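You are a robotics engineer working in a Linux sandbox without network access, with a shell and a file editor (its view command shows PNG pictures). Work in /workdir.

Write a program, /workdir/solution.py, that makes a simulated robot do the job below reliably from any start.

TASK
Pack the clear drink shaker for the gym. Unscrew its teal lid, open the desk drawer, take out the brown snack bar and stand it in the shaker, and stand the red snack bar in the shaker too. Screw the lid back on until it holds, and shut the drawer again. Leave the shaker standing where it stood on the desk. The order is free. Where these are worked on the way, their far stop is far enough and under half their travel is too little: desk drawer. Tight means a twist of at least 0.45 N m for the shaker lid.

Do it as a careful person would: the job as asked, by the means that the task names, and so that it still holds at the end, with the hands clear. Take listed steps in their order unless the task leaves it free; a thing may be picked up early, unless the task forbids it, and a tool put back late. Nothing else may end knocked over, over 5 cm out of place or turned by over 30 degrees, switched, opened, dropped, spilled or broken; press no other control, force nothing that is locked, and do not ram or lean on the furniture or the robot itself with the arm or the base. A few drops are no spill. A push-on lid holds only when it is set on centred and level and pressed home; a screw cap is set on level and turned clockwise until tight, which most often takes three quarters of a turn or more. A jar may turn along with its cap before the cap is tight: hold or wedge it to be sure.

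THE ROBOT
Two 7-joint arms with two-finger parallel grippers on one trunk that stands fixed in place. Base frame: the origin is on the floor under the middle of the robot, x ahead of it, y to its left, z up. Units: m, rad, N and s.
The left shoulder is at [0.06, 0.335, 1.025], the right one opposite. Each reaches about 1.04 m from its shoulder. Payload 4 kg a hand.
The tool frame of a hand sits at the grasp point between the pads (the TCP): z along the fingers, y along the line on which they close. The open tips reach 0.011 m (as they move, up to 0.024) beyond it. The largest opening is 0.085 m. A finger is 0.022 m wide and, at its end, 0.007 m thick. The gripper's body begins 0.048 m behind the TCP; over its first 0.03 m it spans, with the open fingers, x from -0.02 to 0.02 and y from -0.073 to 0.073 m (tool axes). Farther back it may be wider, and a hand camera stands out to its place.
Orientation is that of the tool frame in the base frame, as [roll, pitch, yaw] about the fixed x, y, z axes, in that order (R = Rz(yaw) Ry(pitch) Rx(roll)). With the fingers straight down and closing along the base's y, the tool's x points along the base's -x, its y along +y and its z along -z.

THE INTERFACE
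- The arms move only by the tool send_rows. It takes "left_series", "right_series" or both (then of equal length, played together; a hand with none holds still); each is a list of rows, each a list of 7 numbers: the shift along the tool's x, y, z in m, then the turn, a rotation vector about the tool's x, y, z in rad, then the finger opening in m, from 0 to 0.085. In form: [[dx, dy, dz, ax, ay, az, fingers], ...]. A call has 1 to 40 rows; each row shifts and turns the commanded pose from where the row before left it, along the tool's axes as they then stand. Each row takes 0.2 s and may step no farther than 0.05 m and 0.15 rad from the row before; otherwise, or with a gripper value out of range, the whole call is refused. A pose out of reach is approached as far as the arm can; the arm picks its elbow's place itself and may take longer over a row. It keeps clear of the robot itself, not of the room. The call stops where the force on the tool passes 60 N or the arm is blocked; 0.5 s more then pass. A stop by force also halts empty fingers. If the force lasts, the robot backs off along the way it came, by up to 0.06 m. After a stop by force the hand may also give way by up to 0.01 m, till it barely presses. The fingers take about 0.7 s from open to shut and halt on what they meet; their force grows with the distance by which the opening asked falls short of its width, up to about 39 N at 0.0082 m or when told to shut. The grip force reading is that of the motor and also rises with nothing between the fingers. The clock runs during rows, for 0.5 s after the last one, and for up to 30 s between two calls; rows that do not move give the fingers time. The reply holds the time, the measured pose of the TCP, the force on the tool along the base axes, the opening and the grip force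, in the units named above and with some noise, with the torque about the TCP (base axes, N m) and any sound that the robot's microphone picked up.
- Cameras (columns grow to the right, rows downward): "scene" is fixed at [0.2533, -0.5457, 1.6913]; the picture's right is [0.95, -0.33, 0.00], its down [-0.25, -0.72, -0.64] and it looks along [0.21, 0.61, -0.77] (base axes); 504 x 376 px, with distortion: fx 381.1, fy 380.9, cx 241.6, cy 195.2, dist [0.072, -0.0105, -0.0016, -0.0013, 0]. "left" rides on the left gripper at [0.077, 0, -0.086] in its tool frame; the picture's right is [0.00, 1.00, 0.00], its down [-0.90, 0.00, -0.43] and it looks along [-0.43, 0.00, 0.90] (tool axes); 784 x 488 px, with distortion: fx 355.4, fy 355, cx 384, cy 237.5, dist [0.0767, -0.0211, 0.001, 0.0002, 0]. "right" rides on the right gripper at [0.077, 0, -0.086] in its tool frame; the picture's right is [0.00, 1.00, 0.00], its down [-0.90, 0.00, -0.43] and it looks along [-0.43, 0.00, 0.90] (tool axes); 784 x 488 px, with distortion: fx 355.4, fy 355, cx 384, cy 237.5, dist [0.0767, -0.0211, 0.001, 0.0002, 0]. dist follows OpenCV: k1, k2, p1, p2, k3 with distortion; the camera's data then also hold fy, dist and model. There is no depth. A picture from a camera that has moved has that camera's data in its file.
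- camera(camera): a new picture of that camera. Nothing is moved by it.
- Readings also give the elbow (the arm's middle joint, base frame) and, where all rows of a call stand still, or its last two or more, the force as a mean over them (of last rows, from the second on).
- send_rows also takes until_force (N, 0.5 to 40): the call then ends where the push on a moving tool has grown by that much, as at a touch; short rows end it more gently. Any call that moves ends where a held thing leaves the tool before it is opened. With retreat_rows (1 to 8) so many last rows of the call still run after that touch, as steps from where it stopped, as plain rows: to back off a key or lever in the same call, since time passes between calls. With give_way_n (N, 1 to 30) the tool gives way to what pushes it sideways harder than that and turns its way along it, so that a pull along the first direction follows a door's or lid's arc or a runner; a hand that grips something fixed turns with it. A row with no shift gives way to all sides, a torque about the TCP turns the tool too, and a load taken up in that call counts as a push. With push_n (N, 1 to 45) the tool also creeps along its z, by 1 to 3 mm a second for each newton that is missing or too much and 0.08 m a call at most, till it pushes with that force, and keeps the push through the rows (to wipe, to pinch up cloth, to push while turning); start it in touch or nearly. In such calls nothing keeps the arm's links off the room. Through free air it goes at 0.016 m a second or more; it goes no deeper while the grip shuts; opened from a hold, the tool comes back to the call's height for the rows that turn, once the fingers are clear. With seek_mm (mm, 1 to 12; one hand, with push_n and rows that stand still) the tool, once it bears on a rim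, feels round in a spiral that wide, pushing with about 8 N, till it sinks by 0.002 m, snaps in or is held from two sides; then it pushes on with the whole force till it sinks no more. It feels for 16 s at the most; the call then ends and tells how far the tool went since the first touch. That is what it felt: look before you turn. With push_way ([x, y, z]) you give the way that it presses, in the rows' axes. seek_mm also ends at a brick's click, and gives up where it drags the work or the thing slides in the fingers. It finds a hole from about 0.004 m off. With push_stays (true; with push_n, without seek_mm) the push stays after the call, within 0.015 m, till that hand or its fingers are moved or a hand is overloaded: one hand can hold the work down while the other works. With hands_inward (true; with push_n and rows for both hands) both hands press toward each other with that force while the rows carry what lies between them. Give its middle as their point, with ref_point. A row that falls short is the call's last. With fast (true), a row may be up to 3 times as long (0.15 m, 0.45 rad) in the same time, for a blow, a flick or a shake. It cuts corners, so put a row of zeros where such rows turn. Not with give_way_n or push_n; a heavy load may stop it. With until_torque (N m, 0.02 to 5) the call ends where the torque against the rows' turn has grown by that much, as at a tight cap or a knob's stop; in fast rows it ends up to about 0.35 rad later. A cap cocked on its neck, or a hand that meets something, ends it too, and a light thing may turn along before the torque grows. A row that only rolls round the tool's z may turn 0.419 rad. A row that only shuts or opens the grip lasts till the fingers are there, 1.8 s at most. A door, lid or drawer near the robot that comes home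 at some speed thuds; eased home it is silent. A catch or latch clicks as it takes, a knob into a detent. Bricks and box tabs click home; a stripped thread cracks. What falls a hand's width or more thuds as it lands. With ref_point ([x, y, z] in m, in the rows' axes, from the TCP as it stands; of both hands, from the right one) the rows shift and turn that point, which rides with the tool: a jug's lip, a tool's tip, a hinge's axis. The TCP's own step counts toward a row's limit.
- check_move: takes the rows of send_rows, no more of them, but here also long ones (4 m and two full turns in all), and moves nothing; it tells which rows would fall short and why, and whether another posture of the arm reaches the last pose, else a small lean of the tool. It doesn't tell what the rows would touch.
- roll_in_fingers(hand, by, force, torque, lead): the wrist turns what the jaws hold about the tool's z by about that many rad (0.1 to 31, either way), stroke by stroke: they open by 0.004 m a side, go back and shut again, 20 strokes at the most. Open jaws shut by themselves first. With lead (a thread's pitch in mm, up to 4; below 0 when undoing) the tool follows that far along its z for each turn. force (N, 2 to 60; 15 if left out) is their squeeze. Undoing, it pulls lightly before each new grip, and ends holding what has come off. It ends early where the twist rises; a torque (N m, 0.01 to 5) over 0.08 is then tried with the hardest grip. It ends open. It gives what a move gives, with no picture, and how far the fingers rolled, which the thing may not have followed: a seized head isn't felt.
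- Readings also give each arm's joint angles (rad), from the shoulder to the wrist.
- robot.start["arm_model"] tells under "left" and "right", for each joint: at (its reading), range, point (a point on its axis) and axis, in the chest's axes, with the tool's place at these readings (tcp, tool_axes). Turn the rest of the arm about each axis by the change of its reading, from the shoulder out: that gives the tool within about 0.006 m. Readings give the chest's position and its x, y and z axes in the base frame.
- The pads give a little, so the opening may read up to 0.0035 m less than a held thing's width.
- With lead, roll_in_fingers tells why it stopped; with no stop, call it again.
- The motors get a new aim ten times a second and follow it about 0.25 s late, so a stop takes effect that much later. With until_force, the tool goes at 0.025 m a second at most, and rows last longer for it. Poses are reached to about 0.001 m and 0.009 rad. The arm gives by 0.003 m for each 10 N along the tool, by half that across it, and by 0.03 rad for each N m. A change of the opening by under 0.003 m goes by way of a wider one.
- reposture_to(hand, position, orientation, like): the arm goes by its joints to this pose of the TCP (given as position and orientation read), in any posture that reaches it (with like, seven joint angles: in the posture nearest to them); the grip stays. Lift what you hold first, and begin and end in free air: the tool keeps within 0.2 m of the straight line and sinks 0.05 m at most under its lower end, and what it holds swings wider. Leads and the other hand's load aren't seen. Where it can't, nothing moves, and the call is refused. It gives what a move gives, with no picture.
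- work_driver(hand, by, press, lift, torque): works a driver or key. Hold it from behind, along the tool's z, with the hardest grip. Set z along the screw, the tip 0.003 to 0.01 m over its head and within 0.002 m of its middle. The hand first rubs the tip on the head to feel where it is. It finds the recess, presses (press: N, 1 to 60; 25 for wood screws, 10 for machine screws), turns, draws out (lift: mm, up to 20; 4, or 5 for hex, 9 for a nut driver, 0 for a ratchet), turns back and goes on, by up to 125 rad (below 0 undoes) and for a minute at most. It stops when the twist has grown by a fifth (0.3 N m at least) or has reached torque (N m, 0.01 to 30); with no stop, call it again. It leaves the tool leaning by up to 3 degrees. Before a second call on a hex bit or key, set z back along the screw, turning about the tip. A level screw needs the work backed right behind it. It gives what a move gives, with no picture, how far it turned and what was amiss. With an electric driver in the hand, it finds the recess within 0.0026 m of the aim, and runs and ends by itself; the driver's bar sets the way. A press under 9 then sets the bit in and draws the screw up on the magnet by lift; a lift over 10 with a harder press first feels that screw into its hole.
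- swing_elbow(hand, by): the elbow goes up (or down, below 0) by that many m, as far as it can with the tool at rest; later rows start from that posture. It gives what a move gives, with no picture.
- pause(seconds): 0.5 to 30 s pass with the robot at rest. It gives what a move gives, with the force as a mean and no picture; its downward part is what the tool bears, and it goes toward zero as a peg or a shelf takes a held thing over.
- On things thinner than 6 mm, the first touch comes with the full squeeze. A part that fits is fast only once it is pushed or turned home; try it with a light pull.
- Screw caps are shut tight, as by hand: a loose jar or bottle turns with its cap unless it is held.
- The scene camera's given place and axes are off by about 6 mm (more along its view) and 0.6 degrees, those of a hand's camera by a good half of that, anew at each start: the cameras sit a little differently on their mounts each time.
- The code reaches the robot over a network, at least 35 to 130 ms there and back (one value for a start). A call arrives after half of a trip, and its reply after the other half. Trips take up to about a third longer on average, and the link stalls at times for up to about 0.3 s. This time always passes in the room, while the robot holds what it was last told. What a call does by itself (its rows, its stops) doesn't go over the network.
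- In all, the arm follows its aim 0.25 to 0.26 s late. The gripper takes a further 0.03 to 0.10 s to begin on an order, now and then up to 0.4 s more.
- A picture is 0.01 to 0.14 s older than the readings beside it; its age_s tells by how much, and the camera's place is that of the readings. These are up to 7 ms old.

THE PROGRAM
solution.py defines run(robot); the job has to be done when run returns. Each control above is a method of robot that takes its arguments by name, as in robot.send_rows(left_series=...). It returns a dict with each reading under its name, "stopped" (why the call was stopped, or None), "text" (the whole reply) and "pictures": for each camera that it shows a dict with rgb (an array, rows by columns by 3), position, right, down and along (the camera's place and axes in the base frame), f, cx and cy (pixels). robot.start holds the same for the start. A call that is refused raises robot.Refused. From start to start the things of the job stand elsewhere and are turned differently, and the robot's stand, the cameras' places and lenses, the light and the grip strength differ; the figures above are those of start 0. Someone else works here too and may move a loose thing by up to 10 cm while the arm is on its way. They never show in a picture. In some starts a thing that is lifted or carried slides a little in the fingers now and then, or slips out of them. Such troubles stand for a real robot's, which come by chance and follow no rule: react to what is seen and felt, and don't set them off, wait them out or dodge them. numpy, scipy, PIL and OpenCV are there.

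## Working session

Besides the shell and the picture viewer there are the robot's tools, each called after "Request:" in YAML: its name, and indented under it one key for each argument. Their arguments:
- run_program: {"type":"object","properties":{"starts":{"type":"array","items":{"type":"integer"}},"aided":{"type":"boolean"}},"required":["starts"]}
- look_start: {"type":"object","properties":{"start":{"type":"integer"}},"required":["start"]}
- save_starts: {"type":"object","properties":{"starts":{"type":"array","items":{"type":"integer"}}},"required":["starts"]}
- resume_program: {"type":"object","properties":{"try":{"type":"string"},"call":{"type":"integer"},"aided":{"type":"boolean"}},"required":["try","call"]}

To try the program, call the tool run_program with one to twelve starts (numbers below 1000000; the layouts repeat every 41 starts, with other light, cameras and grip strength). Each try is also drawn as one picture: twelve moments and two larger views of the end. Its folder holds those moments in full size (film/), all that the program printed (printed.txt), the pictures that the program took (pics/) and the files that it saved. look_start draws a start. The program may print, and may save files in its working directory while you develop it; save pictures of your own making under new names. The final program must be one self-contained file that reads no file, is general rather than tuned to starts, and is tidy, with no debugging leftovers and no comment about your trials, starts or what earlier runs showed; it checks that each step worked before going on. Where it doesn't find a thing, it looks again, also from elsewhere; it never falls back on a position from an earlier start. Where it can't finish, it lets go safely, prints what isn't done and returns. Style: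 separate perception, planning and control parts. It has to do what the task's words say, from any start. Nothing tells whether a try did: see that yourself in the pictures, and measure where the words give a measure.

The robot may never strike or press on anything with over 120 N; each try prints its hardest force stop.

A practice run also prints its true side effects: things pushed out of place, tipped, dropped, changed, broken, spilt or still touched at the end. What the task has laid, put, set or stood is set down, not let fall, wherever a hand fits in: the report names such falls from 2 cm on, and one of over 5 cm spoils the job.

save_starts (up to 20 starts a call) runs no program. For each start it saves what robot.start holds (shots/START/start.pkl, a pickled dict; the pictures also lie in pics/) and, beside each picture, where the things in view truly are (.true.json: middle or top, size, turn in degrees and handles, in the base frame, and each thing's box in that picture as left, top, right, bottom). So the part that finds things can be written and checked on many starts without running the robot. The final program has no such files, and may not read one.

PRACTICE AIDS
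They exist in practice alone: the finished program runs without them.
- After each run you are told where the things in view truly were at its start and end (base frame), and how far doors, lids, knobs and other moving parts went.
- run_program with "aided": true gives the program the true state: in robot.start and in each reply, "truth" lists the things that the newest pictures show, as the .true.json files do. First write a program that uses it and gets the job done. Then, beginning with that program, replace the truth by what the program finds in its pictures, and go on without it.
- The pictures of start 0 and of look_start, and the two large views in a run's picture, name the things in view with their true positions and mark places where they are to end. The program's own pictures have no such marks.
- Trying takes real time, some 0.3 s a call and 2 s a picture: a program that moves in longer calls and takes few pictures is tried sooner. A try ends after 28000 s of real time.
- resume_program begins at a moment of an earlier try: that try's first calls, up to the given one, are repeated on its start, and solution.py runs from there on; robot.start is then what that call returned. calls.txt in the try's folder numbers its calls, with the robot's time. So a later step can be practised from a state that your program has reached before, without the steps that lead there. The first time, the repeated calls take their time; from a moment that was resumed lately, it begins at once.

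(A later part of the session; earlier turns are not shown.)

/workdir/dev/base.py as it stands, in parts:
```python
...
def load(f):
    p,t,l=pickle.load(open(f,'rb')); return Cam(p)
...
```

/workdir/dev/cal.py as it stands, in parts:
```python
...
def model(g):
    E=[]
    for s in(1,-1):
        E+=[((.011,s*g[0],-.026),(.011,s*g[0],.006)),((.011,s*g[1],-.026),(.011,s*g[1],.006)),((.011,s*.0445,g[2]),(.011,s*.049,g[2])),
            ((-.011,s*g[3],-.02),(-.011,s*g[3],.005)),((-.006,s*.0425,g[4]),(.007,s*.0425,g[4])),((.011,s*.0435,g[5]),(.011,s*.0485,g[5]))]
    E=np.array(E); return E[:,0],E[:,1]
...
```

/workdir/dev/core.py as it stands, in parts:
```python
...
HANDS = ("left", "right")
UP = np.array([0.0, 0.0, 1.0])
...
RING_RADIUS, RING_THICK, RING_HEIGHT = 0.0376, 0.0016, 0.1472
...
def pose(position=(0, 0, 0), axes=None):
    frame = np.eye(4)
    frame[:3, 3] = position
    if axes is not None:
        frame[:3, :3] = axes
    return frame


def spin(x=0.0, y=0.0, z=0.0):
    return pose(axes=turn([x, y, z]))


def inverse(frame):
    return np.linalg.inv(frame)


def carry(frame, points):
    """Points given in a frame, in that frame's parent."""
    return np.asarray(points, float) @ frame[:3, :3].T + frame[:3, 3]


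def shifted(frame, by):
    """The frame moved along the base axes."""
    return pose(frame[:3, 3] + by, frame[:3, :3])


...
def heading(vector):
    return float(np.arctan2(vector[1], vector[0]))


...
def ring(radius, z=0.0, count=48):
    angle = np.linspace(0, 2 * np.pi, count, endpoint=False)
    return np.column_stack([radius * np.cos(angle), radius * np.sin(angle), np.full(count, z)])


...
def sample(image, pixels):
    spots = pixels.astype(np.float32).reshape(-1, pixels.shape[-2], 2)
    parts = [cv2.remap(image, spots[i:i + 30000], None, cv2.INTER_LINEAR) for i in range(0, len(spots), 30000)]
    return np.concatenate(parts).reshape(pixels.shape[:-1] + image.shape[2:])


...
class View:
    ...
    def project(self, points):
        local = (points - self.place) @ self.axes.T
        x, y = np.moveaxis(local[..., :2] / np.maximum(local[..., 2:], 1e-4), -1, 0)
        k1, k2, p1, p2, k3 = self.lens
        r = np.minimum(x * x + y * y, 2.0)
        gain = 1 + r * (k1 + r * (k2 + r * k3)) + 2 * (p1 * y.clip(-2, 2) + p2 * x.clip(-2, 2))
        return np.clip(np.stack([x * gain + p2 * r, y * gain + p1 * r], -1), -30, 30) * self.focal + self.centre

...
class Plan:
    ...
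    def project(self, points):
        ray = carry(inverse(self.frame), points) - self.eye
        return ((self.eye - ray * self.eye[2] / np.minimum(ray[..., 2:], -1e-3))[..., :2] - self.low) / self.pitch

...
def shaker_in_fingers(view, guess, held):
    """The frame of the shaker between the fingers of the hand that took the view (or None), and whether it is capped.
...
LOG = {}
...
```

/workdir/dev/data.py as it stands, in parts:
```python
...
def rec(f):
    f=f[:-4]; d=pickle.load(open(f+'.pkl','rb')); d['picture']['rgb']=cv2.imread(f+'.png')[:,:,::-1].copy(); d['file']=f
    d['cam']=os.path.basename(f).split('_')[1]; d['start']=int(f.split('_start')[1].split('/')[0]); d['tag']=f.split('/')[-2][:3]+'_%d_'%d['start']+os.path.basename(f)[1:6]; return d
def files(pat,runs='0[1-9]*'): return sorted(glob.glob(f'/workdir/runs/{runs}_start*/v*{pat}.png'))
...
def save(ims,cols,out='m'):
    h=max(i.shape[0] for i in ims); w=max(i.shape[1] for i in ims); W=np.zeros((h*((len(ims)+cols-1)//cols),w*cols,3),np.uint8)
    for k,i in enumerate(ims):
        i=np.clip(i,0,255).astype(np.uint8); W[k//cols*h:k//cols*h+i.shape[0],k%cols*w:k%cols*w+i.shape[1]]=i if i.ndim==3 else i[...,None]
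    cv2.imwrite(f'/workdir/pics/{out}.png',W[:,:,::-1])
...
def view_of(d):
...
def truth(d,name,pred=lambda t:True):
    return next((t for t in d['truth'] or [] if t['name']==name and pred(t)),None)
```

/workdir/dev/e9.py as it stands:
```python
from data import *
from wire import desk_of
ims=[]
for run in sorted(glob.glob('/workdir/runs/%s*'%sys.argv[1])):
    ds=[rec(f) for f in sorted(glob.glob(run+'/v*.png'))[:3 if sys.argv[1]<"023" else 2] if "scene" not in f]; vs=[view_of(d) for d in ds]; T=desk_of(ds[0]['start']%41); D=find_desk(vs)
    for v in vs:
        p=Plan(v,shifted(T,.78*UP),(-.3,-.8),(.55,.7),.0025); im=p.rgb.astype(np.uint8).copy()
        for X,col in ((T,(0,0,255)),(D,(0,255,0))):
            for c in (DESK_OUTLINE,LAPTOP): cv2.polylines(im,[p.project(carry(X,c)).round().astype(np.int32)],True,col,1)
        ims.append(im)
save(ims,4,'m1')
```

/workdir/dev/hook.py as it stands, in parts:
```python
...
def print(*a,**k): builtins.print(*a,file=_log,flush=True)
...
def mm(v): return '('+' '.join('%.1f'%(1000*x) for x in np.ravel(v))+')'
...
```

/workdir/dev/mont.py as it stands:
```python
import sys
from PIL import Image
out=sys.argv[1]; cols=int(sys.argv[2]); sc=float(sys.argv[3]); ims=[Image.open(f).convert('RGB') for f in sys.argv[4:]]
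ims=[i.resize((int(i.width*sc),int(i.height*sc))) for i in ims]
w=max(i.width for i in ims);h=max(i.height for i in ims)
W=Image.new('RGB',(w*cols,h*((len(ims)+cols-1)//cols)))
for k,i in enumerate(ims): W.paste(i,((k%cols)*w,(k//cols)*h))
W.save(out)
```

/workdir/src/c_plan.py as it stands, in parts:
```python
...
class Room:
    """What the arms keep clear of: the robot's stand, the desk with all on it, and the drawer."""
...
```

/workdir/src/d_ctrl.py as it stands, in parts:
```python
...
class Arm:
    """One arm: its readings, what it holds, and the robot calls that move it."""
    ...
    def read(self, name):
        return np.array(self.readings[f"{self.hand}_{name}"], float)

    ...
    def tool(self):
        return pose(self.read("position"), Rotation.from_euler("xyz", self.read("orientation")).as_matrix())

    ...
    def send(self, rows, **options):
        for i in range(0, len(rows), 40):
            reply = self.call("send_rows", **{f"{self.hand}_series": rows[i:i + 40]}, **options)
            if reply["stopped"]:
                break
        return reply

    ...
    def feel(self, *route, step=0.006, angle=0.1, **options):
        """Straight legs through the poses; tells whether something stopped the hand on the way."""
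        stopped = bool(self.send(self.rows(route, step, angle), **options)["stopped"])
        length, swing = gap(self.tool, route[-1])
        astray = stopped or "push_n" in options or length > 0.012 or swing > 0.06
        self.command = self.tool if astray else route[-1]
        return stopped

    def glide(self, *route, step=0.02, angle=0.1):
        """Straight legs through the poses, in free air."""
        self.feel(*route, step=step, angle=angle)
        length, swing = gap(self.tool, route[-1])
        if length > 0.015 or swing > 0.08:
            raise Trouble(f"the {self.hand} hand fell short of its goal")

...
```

View /workdir/runs/024_start22/film.png

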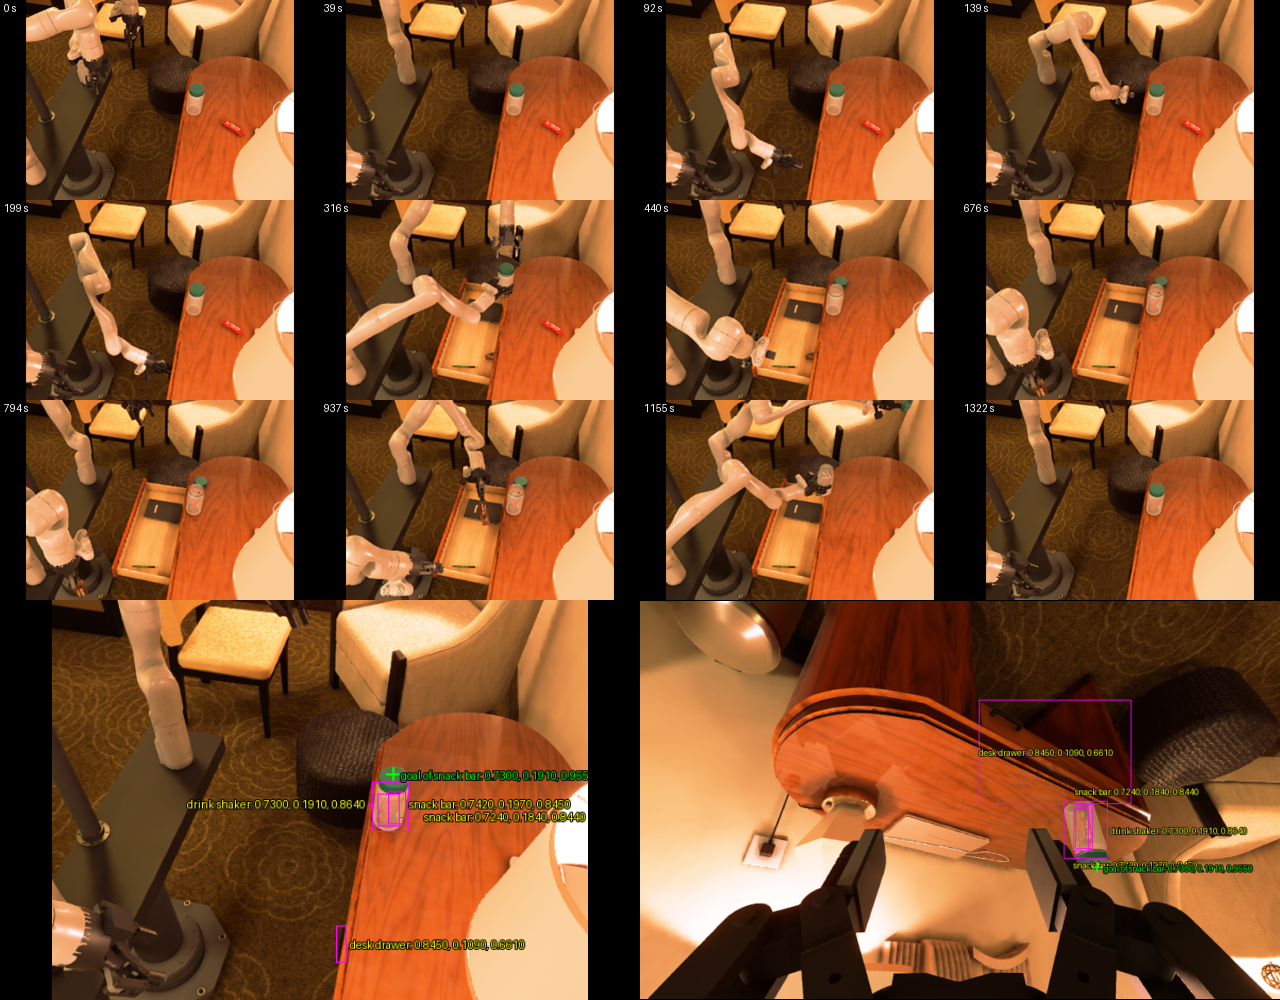

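```bash
cd /workdir && sed -n 1,24p runs/024_start22/log.txt | cut -c1-150; echo ...; grep -n -B22 -A3 "shaker could not be gripped" runs/024_start22/log.txt | cut -c1-150
```

```text
== survey call 0 t 0.0
12   see find_desk survey (823.4 108.5 0.0) 1.0 
14   see find_shaker locate_shaker/search_desk (-2.4 -0.5 0.0) [0.69 0.71 0.  ] 
16   see find_bar survey/locate_bar (-1.9 9.5 0.5) 0 deg [1.61 1.53] 
== open_drawer call 16 t 35.1
23 l open_drawer/slide_drawer (637.7 -134.2 664.3) F [-1.8  0.8  2.1] Mz -0.06 w 28.0 row 12 (left): F
25 l open_drawer/slide_drawer (631.4 -134.6 668.3) F [0.3 0.5 0.1] Mz -0.02 w 0.0 
Trouble: the fingers missed the drawer.
38 l open_drawer/slide_drawer (640.0 -135.6 664.8) F [0.3 0.1 0.3] Mz 0.00 w 27.9 row 12 (left): F
40 l open_drawer/slide_drawer (634.2 -135.2 667.9) F [ 0.3 -0.7 -0.6] Mz -0.02 w 0.1 
Trouble: the fingers missed the drawer.
54 l open_drawer/slide_drawer (639.6 -135.6 664.9) F [-0.1  0.   0.6] Mz 0.01 w 28.2 row 11 (left): F
56 l open_drawer/slide_drawer (631.5 -136.4 667.8) F [ 0.  -0.3  0.2] Mz -0.00 w 0.1 
Trouble: the fingers missed the drawer.
71 l open_drawer/slide_drawer (641.0 -134.7 664.4) F [0.5 0.2 1. ] Mz -0.02 w 27.9 row 12 (left): F
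73 l open_drawer/slide_drawer (633.5 -134.5 667.2) F [ 0.3  0.5 -0.5] Mz -0.02 w 0.2 
Trouble: the fingers missed the drawer.
86 l open_drawer/slide_drawer (653.9 -135.1 657.9) F [-0.7  1.1  0.4] Mz 0.03 w 28.1 row 13 (left): F
88 l open_drawer/slide_drawer (650.9 -135.9 668.4) F [2.1 1.7 7.9] Mz 0.21 w 12.1 
102 r open_drawer/slide_drawer (571.3 -112.1 725.2) F [-1.6 -0.6  0.2] Mz 0.06 w 25.8 
104 r open_drawer/slide_drawer (396.6 -112.3 725.3) F [-1.   0.5 -0.5] Mz 0.16 w 25.8 row 17 (right): F
== uncap call 106 t 240.6
113   see find_shaker take_shaker/close_in (0.2 1.7 0.0) [0.98 0.91 0.  ] 
115   see find_shaker take_shaker/close_in (-0.7 0.9 0.0) [1.   0.84 0.  ] 
...
67-281 l pack/hand_over (606.1 60.4 973.6) F [1.3 1.  1.9] Mz -0.01 w 17.9 
68-284 l pack/hand_over (606.4 63.9 974.2) F [-0.4  1.5  0.2] Mz -0.11 w 3.2 
69-285    held l brown bar (0.2 -1.2 0.2) tilt 20 pack/hand_over F [ 0.3  0.  -0.5] [0.  0.2 0. ]
70-296 r pack/hand_over (606.6 -53.1 949.8) F [0.4 0.3 0. ] Mz -0.04 w 20.4 
71-299 r pack/hand_over (606.3 -59.4 950.2) F [ 0.  -0.1  0.1] Mz -0.03 w 20.6 
72-302 r pack/hand_over (606.5 -66.3 948.7) F [ 0.8 -2.3 -0.1] Mz 0.02 w 2.7 
73-303    held r brown bar (-0.1 1.6 -0.9) tilt 0 pack/hand_over F [0.  0.2 0.8] [0.9 0.1 0. ]
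74-316   see find_shaker take_shaker/close_in None [ 0.38  0.71 -0.  ] 
75-320   see find_shaker locate_shaker/search_desk None [0.03 0.08 0.  ] 
76-323   see find_shaker locate_shaker/search_desk (-0.2 -1.1 0.0) [0.68 0.87 0.  ] 
77-328   see find_shaker take_shaker/close_in None [ 0.39  0.74 -0.  ] 
78-332   see find_shaker locate_shaker/search_desk None [0.04 0.09 0.  ] 
79-335   see find_shaker locate_shaker/search_desk (-0.7 -1.1 0.0) [0.79 0.84 0.  ] 
80-340   see find_shaker take_shaker/close_in None [ 0.4   0.74 -0.  ] 
81-344   see find_shaker locate_shaker/search_desk None [0.04 0.09 0.  ] 
82-347   see find_shaker locate_shaker/search_desk (-0.5 -0.8 0.0) [0.89 0.86 0.  ] 
83-352   see find_shaker take_shaker/close_in None [ 0.44  0.72 -0.  ] 
84-356   see find_shaker locate_shaker/search_desk None [0.03 0.08 0.  ] 
85-359   see find_shaker locate_shaker/search_desk (-0.6 -0.9 0.0) [0.83 0.87 0.  ] 
86-364   see find_shaker take_shaker/close_in None [ 0.38  0.69 -0.  ] 
87-368   see find_shaker locate_shaker/search_desk None [0.02 0.08 0.  ] 
88-371   see find_shaker locate_shaker/search_desk (-0.3 -1.0 0.0) [0.84 0.87 0.  ] 
89:Trouble: the shaker could not be gripped.
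90-378 r let_go/put_down (732.2 -148.0 835.7) F [0.3 0.8 0.9] Mz -0.04 w 2.7 row 15 (right): F
91-386   see find_bar take_bar/locate_bar None [1.38 1.23] 
92-386   see find_bar take_bar/locate_bar None [1.42 1.19] 
```

```bash
cd /workdir && grep -n -A22 "== uncap" runs/024_start23/log.txt | cut -c1-150; echo; grep -A22 "== cap" runs/024_start26/log.txt | cut -c1-150
```

```text
10:== uncap call 42 t 105.2
11-49   see find_shaker take_shaker/close_in (2.1 -0.5 0.0) [0.96 0.91 0.  ] 
12-51   see find_shaker take_shaker/close_in (-0.6 -0.4 0.0) [1.  0.8 0. ] 
13-54   see shaker_in_fingers take_shaker/grip_shaker (0.6 -0.8 0.1) [1.   0.77] True
14-56 l take_shaker/grip_shaker (853.2 230.8 856.4) F [-0.8 -0.1  0.2] Mz 0.01 w 81.2 
15-57    held l shaker (-0.4 0.2 -0.8) tilt 0 take_shaker/grip_shaker F [ 0.1 -0.3 -1.7] [-0.1  0.2  1.5]
16-58    SLID l shaker (-36.7 -0.0 0.3) tilt 1 uncap/present F [-1.  -0.2 -1. ] [ 0.7  0.3 -0.3]
17-61   see shaker_in_fingers present/watch_shaker None [0.37 0.04] True
18-64 r unscrew/grip_lid (576.9 -139.0 994.3) F [-0.6  0.6  0.5] Mz -0.02 w 0.0 
19-Trouble: the fingers missed the lid.
20-70   see shaker_in_fingers return_shaker/watch_shaker None [0.36 0.05] True
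21-71 l let_go/return_shaker (854.5 230.6 893.0) F [-5.7  1.1 18.5] Mz -0.13 w 81.5 
22-Trouble: the left hand fell short of its goal.
23-72 l let_go/return_shaker (855.4 230.2 893.3) F [-2.4 -0.6 17.2] Mz -0.15 w 81.5 
24-73 l return_shaker/watch_shaker (855.4 230.2 893.3) F [-2.4 -0.6 17.2] Mz -0.15 w 81.5 
25-73   see shaker_in_fingers return_shaker/watch_shaker None [0.32 0.15] False
26-74 l let_go/return_shaker (856.9 231.5 887.4) F [-0.8 -0.7  1.6] Mz 0.01 w 81.4 row 4 (left): the arm was blocked; the commanded pose is now the me
27-74    SLID l shaker (-31.1 0.3 -2.4) tilt 0 let_go/return_shaker F [-0.8 -0.7  1.6] [ 0.1 -0.5  0.4]
28-Trouble: the left hand fell short of its goal.
29-Trouble: the left hand still holds the shaker.
30-76   see shaker_in_fingers return_shaker/watch_shaker None [0.46 0.16] True
31-77 l let_go/return_shaker (856.1 229.8 887.2) F [-5.9  1.5 17.9] Mz 0.09 w 81.4 
32-Trouble: the left hand fell short of its goal.

== cap call 258 t 597.5
263   see find_lid take_lid/close_in (-0.3 -0.3 -3.0) [0.55 0.93] 
265   see find_lid take_lid/close_in (-0.3 -0.3 -3.0) [0.56 0.93] 
268 r take_lid/grip_lid (839.4 -362.1 801.0) F [0.3 0.  0.4] Mz 0.01 w 75.8 
269    held r lid (1.9 0.2 -1.1) tilt 0 put_lid_on/take_lid F [-0.4 -0.7 -0.2] [0.1 0.  0.2]
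278   see find_shaker take_shaker/close_in (0.6 -0.2 0.0) [ 0.97  0.82 -0.  ] 
280   see find_shaker take_shaker/close_in (2.2 -0.9 0.0) [ 0.84  0.7  -0.  ] 
283   see shaker_in_fingers take_shaker/grip_shaker (3.1 -0.2 -1.0) [1.   0.38] False
284 l take_shaker/grip_shaker (890.1 154.8 854.9) F [-1.  -0.6  1.5] Mz 0.02 w 79.7 
285    held l shaker (-0.0 -0.4 -2.5) tilt 0 take_shaker/grip_shaker F [ 1.   0.5 -2. ] [0.  1.4 0.1]
290   see shaker_in_fingers present/watch_shaker (0.5 -3.4 -1.6) [1.   0.43] False
291    held l shaker (1.5 -0.3 -2.8) tilt 0 put_lid_on/seat_lid F [-0.3 -0.2 -2.4] [ 0.4 -0.2 -0.5]
292 r put_lid_on/seat_lid (741.6 -142.2 1011.4) F [-0.1  0.   1.5] Mz -0.02 w 75.8 row 13 (right): F
293 r put_lid_on/seat_lid (738.7 -138.8 1003.1) F [-0.5  0.5  8. ] Mz 0.07 w 75.8 
302   see shaker_in_fingers present/watch_shaker (0.6 -2.9 0.9) [1.   0.57] False
303    held l shaker (-0.9 0.3 -2.3) tilt 4 cap F [-0.9  0.7 -2.1] [1.  0.3 0.4]
305 r screw_tight/grip_lid (577.6 -138.4 1001.3) F [ 2.4 -1.2 11.9] Mz 0.02 w 59.9 
Trouble: the fingers missed the lid.
312   see shaker_in_fingers return_shaker/watch_shaker (2.1 -2.5 -0.1) [1.   0.46] False
313    held l shaker (0.5 -0.1 -3.0) tilt 1 let_go/return_shaker F [ 0.1  0.5 -2.5] [ 0.3  0.2 -0.8]
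314 l let_go/return_shaker (887.6 156.5 855.8) F [ 1.4  0.4 -0.6] Mz -0.04 w 78.6 row 7 (left): F
323   see find_lid locate_lid/search_desk (1223.0 549.1 780.0) [0.65 0.44] 
Trouble: no hand reaches the lid.
```

```bash
cd /workdir && ls runs/024_start26/v2[89]*.png runs/024_start26/v3[012]*.png | xargs -n1 basename | tr '\n' ' '; cd dev && python mont.py ../pics/m.png 3 0.58 ../runs/024_start26/v{265,283,290,302,312}_*.png ../runs/024_start26/v31[89]*.png ../runs/024_start26/v32[0-3]*.png; sed -n 289,306p ../runs/024_start26/calls.txt | tr '\n' ';'
```

```text
v280_left_take_shaker-close_in.png v283_left_take_shaker-grip_shaker.png v290_left_present-watch_shaker.png v302_left_present-watch_shaker.png v312_left_return_shaker-watch_shaker.png v322_left_desk_views-overview.png v323_right_desk_views-overview.png 289 667.5 s reposture_to;290 667.7 s camera;291 669.5 s send_rows;292 672.7 s send_rows;293 690.2 s send_rows;294 691.5 s send_rows;295 693.0 s send_rows;296 695.5 s reposture_to;297 698.1 s reposture_to;298 704.2 s send_rows;299 707.0 s reposture_to;300 709.6 s reposture_to;301 712.3 s reposture_to;302 712.5 s camera;303 714.6 s send_rows;304 717.8 s send_rows;305 720.3 s send_rows;306 721.6 s send_rows;Traceback (most recent call last):
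  File "/workdir/dev/mont.py", line 3, in <module>
    out=sys.argv[1]; cols=int(sys.argv[2]); sc=float(sys.argv[3]); ims=[Image.open(f).convert('RGB') for f in sys.argv[4:]]
                                                                        ~~~~~~~~~~^^^
    fp = builtins.open(filename, "rb")
FileNotFoundError: [Errno 2] No such file or directory: '../runs/024_start26/v31[89]*.png'
```

View /workdir/pics/m.png

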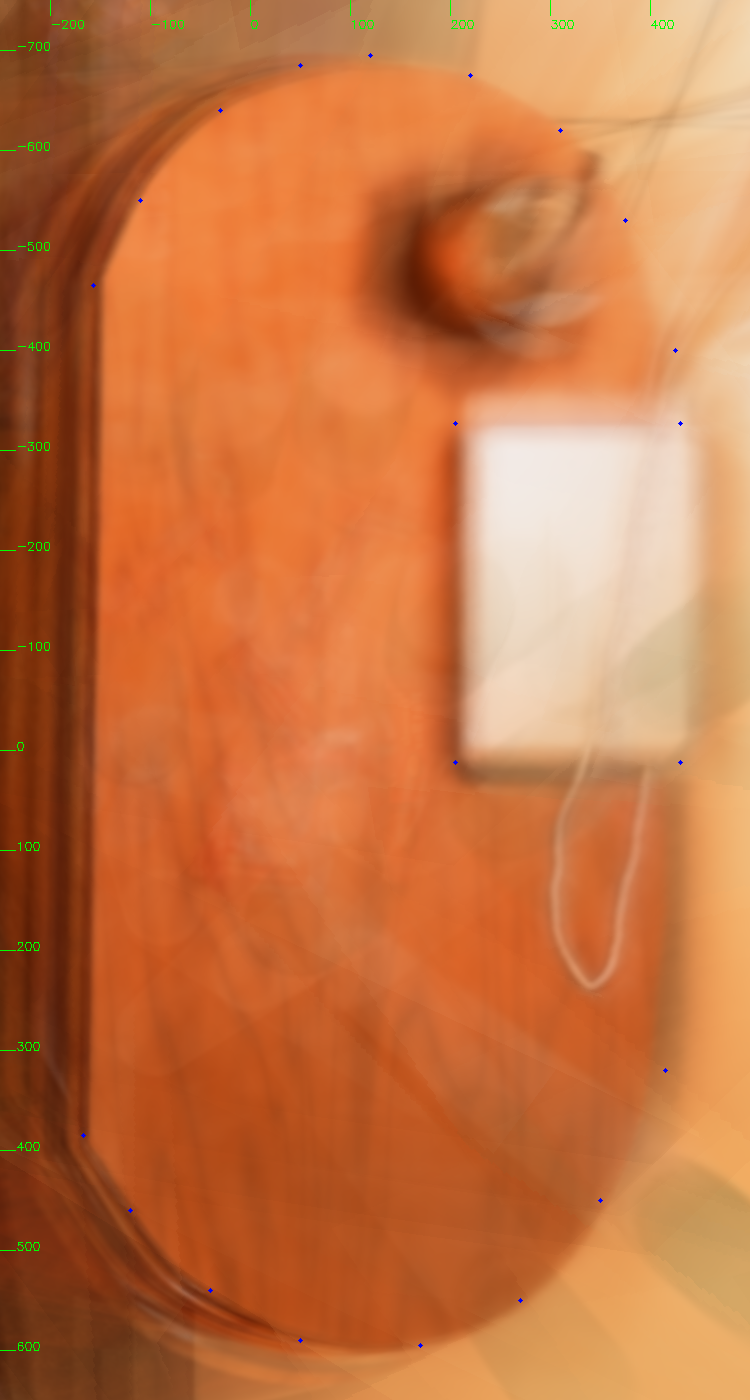

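```bash
cd /workdir/dev && python mont.py ../pics/m.png 3 0.58 ../runs/024_start26/v{283,290,302,312,322,323}_*.png; ls ../runs/024_start26/film | tr '\n' ' '
```

```text
00_0s.png 01_40s.png 02_67s.png 03_106s.png 04_160s.png 05_203s.png 06_284s.png 07_352s.png 08_489s.png 09_673s.png 10_749s.png 11_832s.png 
```

View /workdir/pics/m.png

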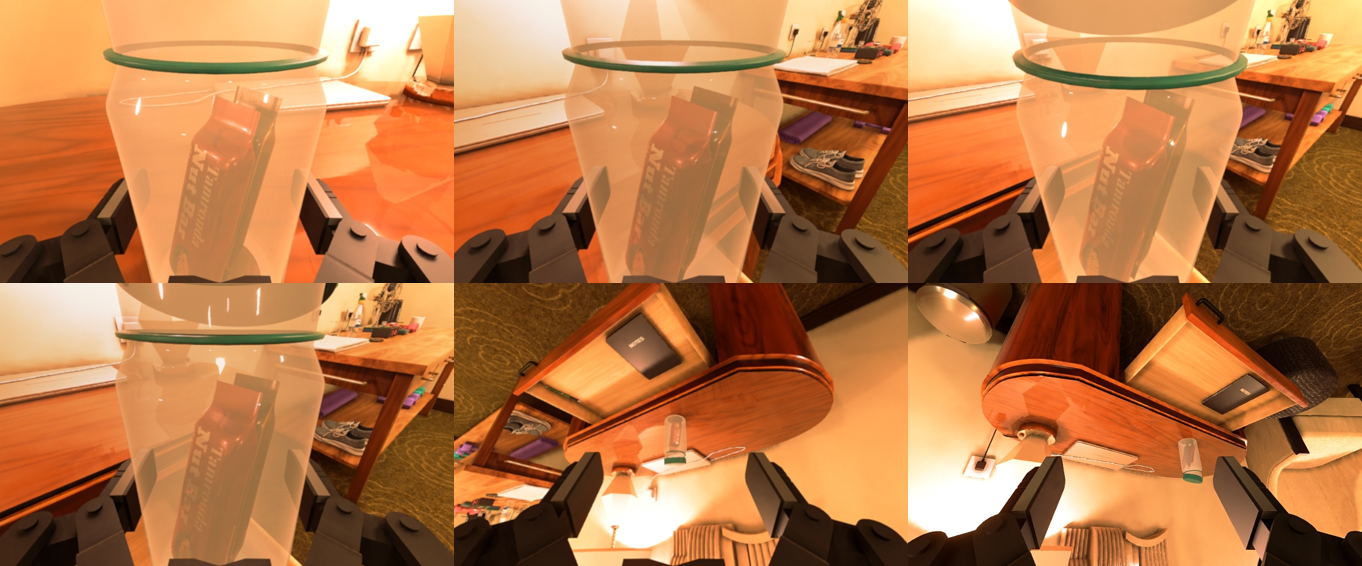

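```bash
cd /workdir/dev && cat tsh.py | head -60; cat > e11.py <<'EOF'
from data import *
ims=[]
for tag in sys.argv[1:]:
    r,k,n=tag.split('_'); d=rec(glob.glob(f'/workdir/runs/{r}_start{k}/v{n}_*.png')[0]); v=view_of(d); t=truth(d,'drink shaker'); T=pose([*t['centre'][:2],.78])
    F,cap=shaker_in_fingers(v,T,False); print(tag,LOG['held'],(F[:3,3]-T[:3,3])*1000)
    sc=2; im=cv2.resize(d['picture']['rgb'],None,fx=sc,fy=sc,interpolation=cv2.INTER_CUBIC)
    for X,col in ((T,(0,0,255)),(F,(255,0,255))):
        for p in v.project(carry(X,ring(RING_RADIUS,RING_HEIGHT-RING_THICK/2,120))): cv2.circle(im,tuple(((p+.5)*sc).astype(int)),1,col,-1)
    ims.append(im[60:320,280:1260])
save(ims,1)
EOF
python e11.py 024_26_283
```

```text
from data import *
from wire import desk_of
mode=sys.argv[1]; runs=sys.argv[2] if len(sys.argv)>2 else '0[1-9]*'; R=[]; rng=np.random.default_rng(0); t0=time.time()
for f in files('take_lid-close_in' if mode=='lid' else 'take_shaker*',runs):
    d=rec(f)
    if d['cam']=='scene' or 'overview' in f or 'views' in f or d['start']==83 and int(d['tag'].split('_')[2])>300: continue
    t=truth(d,'shaker lid' if mode=='lid' else 'drink shaker')
    if not t: continue
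    v=view_of(d); v.hide_balls(d['other']); F=pose([*t['centre'][:2],.78]); F=F@spin(z=heading(F[:3,3]-v.place)); dist=np.linalg.norm((v.place-F[:3,3])[:2]); D=desk_of(d['start']%41)
    near=shifted(F,[*rng.uniform(-.06,.06,2),0])
    if mode=='lid': G=find_lid([v],D,near); info=LOG['lid']
    elif mode=='hand':
        if dist>.11: continue
        G,c=shaker_in_fingers(v,F@pose([0,0,.075])@pose([rng.uniform(-.001,.001),0,rng.uniform(-.012,.012)])@spin(y=rng.uniform(-.07,.07))@pose([0,0,-.075]),True); info=LOG['held']
    else:
        if dist<.11: G,c=shaker_in_fingers(v,F@pose([rng.uniform(-.01,.01),rng.uniform(-.003,.003),0]),False); info=LOG['held']
        else: G=find_shaker([v],D,d['capped'],near); info=LOG['shaker'][:2]
    E=np.full((4,4),np.nan) if G is None else inverse(F)@G
    e=[*(1000*carry(E,[0,0,.15*(mode=='hand')])-[0,0,150*(mode=='hand')]),np.degrees(E[0,2])]; R.append([dist,d['capped'],*info,*e])
    if not (np.abs(e)<(5 if dist>.2 else 3,2.5,2,2.5)).all() or mode=='hand' and c!=d['capped']: print(d['tag'],np.round(R[-1],2))
R=np.array(R); print('%.2f s each'%((time.time()-t0)/len(R)))
for lo,hi in((0,.11),(.11,.2),(.2,.5)):
    for c in (0,1):
        m=R[(R[:,0]>lo)&(R[:,0]<hi)&(R[:,1]==c)]
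        if len(m): print(lo,c,len(m),'min',m[:,2:4].min(0).round(2),'max',m[:,2:4].max(0).round(2),'median',np.nanmedian(m[:,2:],0).round(2),'sd',np.nanstd(m[:,4:],0).round(2))
024_26_283 (np.float32(0.99917054), np.float64(0.5106389136938496)) [ 0.037  -1.6471 -0.2   ]
```

View /workdir/pics/m.png

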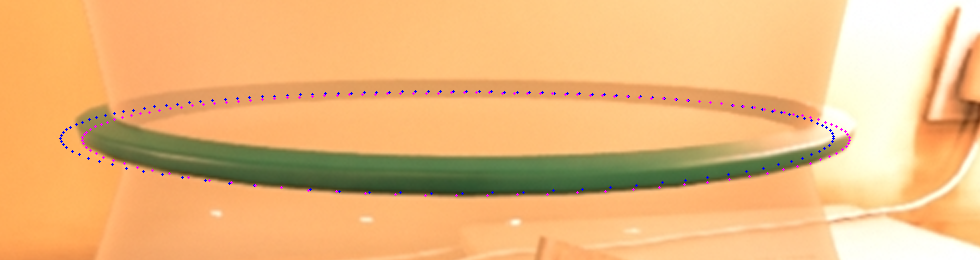

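```bash
cd /workdir && for d in runs/0{17,18,19,20,21,23,24}_start*; do grep -hE "seat_lid \(" $d/log.txt | awk -v d=$(basename $d) '{printf "%s", (NR==1? d" ":" | "); for(i=4;i<=6;i++) printf "%s ",$i} END{if(NR)print ""}'; done; grep -h -A3 "held . lid" runs/024*/log.txt | grep "held . lid" | grep take_lid | cut -c1-60
```

```text
017_start0 (580.8 -140.0 996.9) 
017_start18 (737.5 -140.9 1000.6) 
017_start5 (739.2 -139.6 999.8) 
018_start11 (499.9 283.2 994.8) 
018_start12 (661.1 280.8 993.4) 
018_start15 (738.7 -141.6 1013.5)  | (738.1 -141.4 1000.6) 
018_start16 (581.9 278.3 1008.9)  | (584.5 279.5 993.7) 
018_start17 (659.5 280.0 995.8) 
018_start2 (581.8 -141.8 998.4) 
018_start4 (739.3 137.0 999.9) 
018_start6 (740.0 -138.3 1007.5)  | (740.5 -135.2 1003.5) 
018_start8 (739.9 -142.3 999.2) 
023_start45 (578.7 277.6 1010.2)  | (581.1 275.4 1005.6)  | (572.5 274.6 1007.1)  | (568.0 273.9 1000.9)  | (577.9 276.9 1010.3)  | (577.9 274.3 1005.2)  | (576.3 276.6 1012.0)  | (580.8 280.2 1007.5)  | (573.3 271.7 1004.3)  | (569.9 269.4 999.1) 
023_start83 (737.6 279.8 1007.4)  | (737.2 281.2 977.3) 
024_start21 (581.1 -140.7 1010.5)  | (577.7 -136.8 994.0) 
024_start22 (660.8 281.3 996.0) 
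024_start23 (577.7 -135.7 997.2) 
024_start24 (740.2 -144.8 1010.4)  | (742.0 -143.3 995.7) 
024_start25 (737.1 -139.7 997.5) 
024_start26 (741.6 -142.2 1011.4)  | (738.7 -138.8 1003.1) 
292    held r lid (0.0 0.1 -1.3) tilt 0 put_lid_on/take_lid 
514    held l lid (0.6 -0.2 -1.8) tilt 0 put_lid_on/take_lid
337    held r lid (-0.6 0.2 0.3) tilt 0 put_lid_on/take_lid 
270    held r lid (-0.1 -0.1 -2.1) tilt 0 put_lid_on/take_li
275    held r lid (1.2 -0.3 -0.3) tilt 0 put_lid_on/take_lid
269    held r lid (1.9 0.2 -1.1) tilt 0 put_lid_on/take_lid 
```

```bash
cd /workdir && head -30 dev/x3.py; python - <<'EOF'
import pickle
d=pickle.load(open('/workdir/shots/0/start.pkl','rb')); print(d.keys())
EOF
```

```text
Job.shut_drawer=Job.cap=lambda s:None
_pack=Job.pack
def pack(s,name):
    try: _pack(s,name)
    except Trouble: raise SystemExit
Job.pack=pack
dict_keys(['stopped', 'text', 'clock', 'left_position', 'left_orientation', 'left_force', 'left_wrist_torque', 'left_width', 'left_gripper_force', 'left_joint angles', 'left_elbow', 'right_position', 'right_orientation', 'right_force', 'right_wrist_torque', 'right_width', 'right_gripper_force', 'right_joint angles', 'right_elbow', 'chest position', 'chest axes', 'pictures', 'arm_model'])
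```

```bash
cd /workdir && cat > dev/x5.py <<'EOF'
def run(robot):
    st=dict(robot.start); old=pickle.loads(bytes.fromhex(MODEL))
    for k,v in old.items(): robot.start.setdefault(k,v)
    room=Room(); rd=dict(robot.start); A=[Arm(robot,h,rd,room) for h in HANDS]; A[0].other,A[1].other=A[::-1]
    H,W=A; W.opening=H.opening=0.0; Arm.call=_call
    def tr(n):
        r=robot.camera(camera='scene'); return next((t for t in r['truth'] if t['name']==n),None)
    s,l=tr('drink shaker'),tr('shaker lid'); print(s,l); print(W.tool)
    err=np.subtract(l['centre'],s['centre']); print('err',mm(err))
    above=shifted(W.tool,-err*[1,1,0]-0.02*UP)
    def still(**k):
        W.send([[0.0]*7]*5,**k); return [np.r_[a.read('force'),a.read('wrist_torque')] for a in (W,H)]
    for d in [(0,0),(1.5,0),(0,1.5),(2.5,0),(0,2.5),(-2.5,0),(0,-2.5),(4,0),(0,4),(-4,0),(0,-4),(5,5),(-5,5),(-5,-5)]:
        a=shifted(above,np.r_[d,0]/1000); W.glide(a); z=still()
        W.feel(shifted(a,-0.035*UP),step=0.003,until_force=2.5); z1=W.tool[2,3]
        p=still(push_n=4,push_way=(W.tool[:3,:3].T@-UP).tolist()); W.command=W.tool
        out=[]
        for arm,dd,sg in zip((W,H),(p[0]-z[0],p[1]-z[1]),(1,-1)):
            Fo=sg*dd[:3]; mid=np.r_[a[:2,3],.9+.093]; tq=sg*dd[3:]+np.cross(arm.tool[:3,3]-mid,Fo); out+=[Fo.round(1),mm((np.cross(UP,tq)/max(Fo[2],1))[:2])]
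        t=tr('drink shaker')
        print(d,'z %.1f %.1f'%(1000*z1,1000*W.tool[2,3]),*out,'tilt',t['tilt'],mm(np.subtract(t['centre'],s['centre'])))
        W.glide(a)
EOF
python - <<'EOF'
import pickle
d=pickle.load(open('/workdir/shots/26/start.pkl','rb'))
open('/workdir/dev/model.py','w').write('MODEL=%r\n'%pickle.dumps({k:d[k] for k in('arm_model','chest position')}).hex())
EOF
./build model x5
```

```text
(no output)
```

Request:
resume_program:
  try: "024_start26"
  call: 291
  aided: true

```text
start 26: the program ran to its end; ended at 779 s after 86 calls; force stops 0; side effects: shaker was pushed out of place; shaker is still touched; shaker/cap is still touched; picture: runs/025_start26/film.png
truly, at the start (base frame, m): drink shaker middle [0.888, 0.156, 0.864], turned -7.0 degrees; desk drawer middle [0.945, 0.059, 0.661], slid to 0.0 (shut 0.0, open 0.3); snack bar middle [0.854, 0.013, 0.79], turned -155.0 degrees
truly, at the end (base frame, m): drink shaker middle [0.738, -0.135, 0.88], turned -32.0 degrees; desk drawer middle [0.645, 0.059, 0.661], slid to 0.3 (shut 0.0, open 0.3); snack bar middle [0.738, -0.149, 0.861], turned -90.0 degrees; snack bar middle [0.738, -0.127, 0.861], turned 88.0 degrees; shaker lid middle [0.735, -0.144, 1.007], turned -113.0 degrees; pen middle [0.63, -0.226, 0.651], turned 10.0 degrees; notebook middle [0.65, 0.2, 0.652], turned 90.0 degrees
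truly, parts that move: desk drawer slides from 0 (shut) to 300 (open) mm: 0 at the start, 0 to 300 on the way, 300 at the end; laptop lid turns from 0 (shut) to 125 (open) degrees: -0 at the start, -0 to -0 on the way, -0 at the end
```

```bash
cd /workdir && cut -c1-260 runs/025_start26/log.txt
```

```text
{'name': 'drink shaker', 'centre': [0.741, -0.14, 0.91], 'size': [0.082, 0.082, 0.168], 'yaw': -32.0, 'tilt': 0, 'foot_top_z': [0.826, 0.994]} {'name': 'shaker lid', 'centre': [0.747, -0.145, 1.031], 'size': [0.076, 0.075, 0.02], 'yaw': -113.0, 'tilt': 1, 'foo
[[ 0.771  -0.474   0.4253  0.7428]
 [-0.4182 -0.8805 -0.2232 -0.1429]
 [ 0.4803 -0.0058 -0.8771  1.0406]
 [ 0.      0.      0.      1.    ]]
err (6.0 -5.0 121.0)
(0, 0) z 998.9 997.1 [-0.1 -0.6  4.4] (-24.6 -15.0) [-0.3  0.7  3.7] (-3.6 5.7) tilt 0 (0.0 0.0 -3.0)
(1.5, 0) z 1009.9 1008.7 [-0.9 -0.8  4.5] (-34.5 7.6) [-0.2  0.8  3.6] (-47.7 23.0) tilt 0 (0.0 0.0 -6.0)
(0, 1.5) z 1008.0 1006.2 [ 0.1 -0.7  3.2] (-37.7 -24.0) [-0.6 -0.1  4.1] (-23.5 -2.6) tilt 1 (-1.0 1.0 -8.0)
(2.5, 0) z 1007.0 1004.7 [-1.1  0.2  5.3] (-31.6 -0.0) [-0.   1.1  4.1] (-30.3 33.8) tilt 1 (0.0 1.0 -10.0)
(0, 2.5) z 1003.1 1001.6 [ 0.7 -0.2  3.7] (-15.8 -26.9) [-1.8  1.1  3.6] (-37.4 -1.5) tilt 1 (-1.0 2.0 -12.0)
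(-2.5, 0) z 1001.0 998.6 [ 1.8 -1.3  3.2] (44.6 37.4) [1.6 0.6 5.2] (47.7 2.6) tilt 1 (-1.0 2.0 -14.0)
(0, -2.5) z 999.8 998.8 [-0.3  1.2  3.1] (-26.1 16.8) [0.2 0.9 2.9] (-17.2 53.6) tilt 1 (-1.0 2.0 -16.0)
(4, 0) z 997.1 995.7 [-0.4 -0.7  3. ] (-37.1 27.6) [-0.4 -1.7  4.1] (-36.4 -32.8) tilt 1 (-1.0 3.0 -19.0)
(0, 4) z 995.2 993.4 [1.  0.3 3.4] (-43.0 -3.5) [-0.5  0.7  2.7] (-59.0 26.5) tilt 1 (-1.0 3.0 -21.0)
(-4, 0) z 991.9 989.7 [-2.8 -0.9  5.1] (4.0 19.6) [-1.  -0.1  3.6] (-14.8 62.4) tilt 1 (-2.0 4.0 -24.0)
(0, -4) z 990.9 988.9 [-1.   1.4  4.1] (-8.5 35.4) [-0.2  0.9  3.6] (-10.7 37.3) tilt 1 (-2.0 3.0 -25.0)
(5, 5) z 989.1 986.9 [0.4 0.6 4.3] (-28.2 11.2) [-1.5  0.4  4.7] (-56.5 30.8) tilt 1 (-3.0 4.0 -27.0)
(-5, 5) z 986.5 984.0 [0.9 1.  4.5] (34.1 12.1) [0.9 0.4 3.3] (99.4 33.2) tilt 1 (-3.0 4.0 -29.0)
(-5, -5) z 984.3 981.8 [0.2 1.3 4.8] (-24.5 34.8) [-1.3 -0.7  3.4] (-74.3 -0.2) tilt 1 (-3.0 5.0 -32.0)
```

```bash
cd /workdir && ./build && cd dev && cat > e12.py <<'EOF'
from data import *
rs=np.arange(.029,.044,.00025); zs=np.arange(.06,.168,.004); acc=np.zeros((len(zs),len(rs))); n=0
for f in files('grip_shaker','02[34]')[:24]:
    d=rec(f); t=truth(d,'drink shaker')
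    if not t or d['capped']: continue
    v=view_of(d); T=pose([*t['centre'][:2],.78]); F,_=shaker_in_fingers(v,T,False)
    if F is None or LOG['held'][1]<.55: continue
    F=F@spin(z=heading(-carry(inverse(F),v.place))); dist=np.linalg.norm(carry(inverse(F),v.place)[:2]); n+=1
    for s in (1,-1):
        a=np.arccos(rs/dist); P=np.stack([np.tile(-rs*np.cos(a),(len(zs),1)),np.tile(s*rs*np.sin(a),(len(zs),1)),np.repeat(zs[:,None],len(rs),1)],-1)
        px=v.project(carry(F,P)); e=np.array([1.3,0]); ok=sample(v.clear,px)>.99
        acc+=np.tanh(np.linalg.norm(sample(v.rgb,px+e)-sample(v.rgb,px-e),axis=-1)/20)*ok
print(n); print([(round(z,3),round(rs[a.argmax()],4),round(a.max()/2/n,2)) for z,a in zip(zs.tolist(),acc)].__repr__().replace('np.float64',''))
EOF
python e12.py
```

```text
13
[(0.06, (0.0405), (0.76)), (0.064, (0.041), (0.86)), (0.068, (0.041), (0.85)), (0.072, (0.041), (0.91)), (0.076, (0.0413), (0.51)), (0.08, (0.0383), (0.13)), (0.084, (0.0318), (0.13)), (0.088, (0.031), (0.16)), (0.092, (0.0302), (0.19)), (0.096, (0.0312), (0.22)), (0.1, (0.0318), (0.13)), (0.104, (0.029), (0.16)), (0.108, (0.041), (0.15)), (0.112, (0.041), (0.87)), (0.116, (0.0413), (0.88)), (0.12, (0.0413), (0.88)), (0.124, (0.041), (0.88)), (0.128, (0.041), (0.84)), (0.132, (0.041), (0.73)), (0.136, (0.0393), (0.62)), (0.14, (0.037), (0.62)), (0.144, (0.0353), (0.75)), (0.148, (0.0375), (0.95)), (0.152, (0.0348), (0.62)), (0.156, (0.0348), (0.59)), (0.16, (0.0348), (0.65)), (0.164, (0.0348), (0.19)), (0.168, (0.029), (0.0))]
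```

```bash
cd /workdir/dev && python e9.py 024_start22 && python - <<'EOF'
from data import *
a=cv2.imread('../pics/m1.png')[:,:684,::-1]
ims=[cv2.imread(glob.glob(f'../runs/024_start22/v{n}_*.png')[0])[:,:,::-1] for n in (316,320)]
ims=[cv2.resize(i,None,fx=.62,fy=.62,interpolation=cv2.INTER_AREA) for i in ims]
b=np.vstack(ims)[:600]; save([np.hstack([a,b])],1)
EOF
```

```text
(no output)
```

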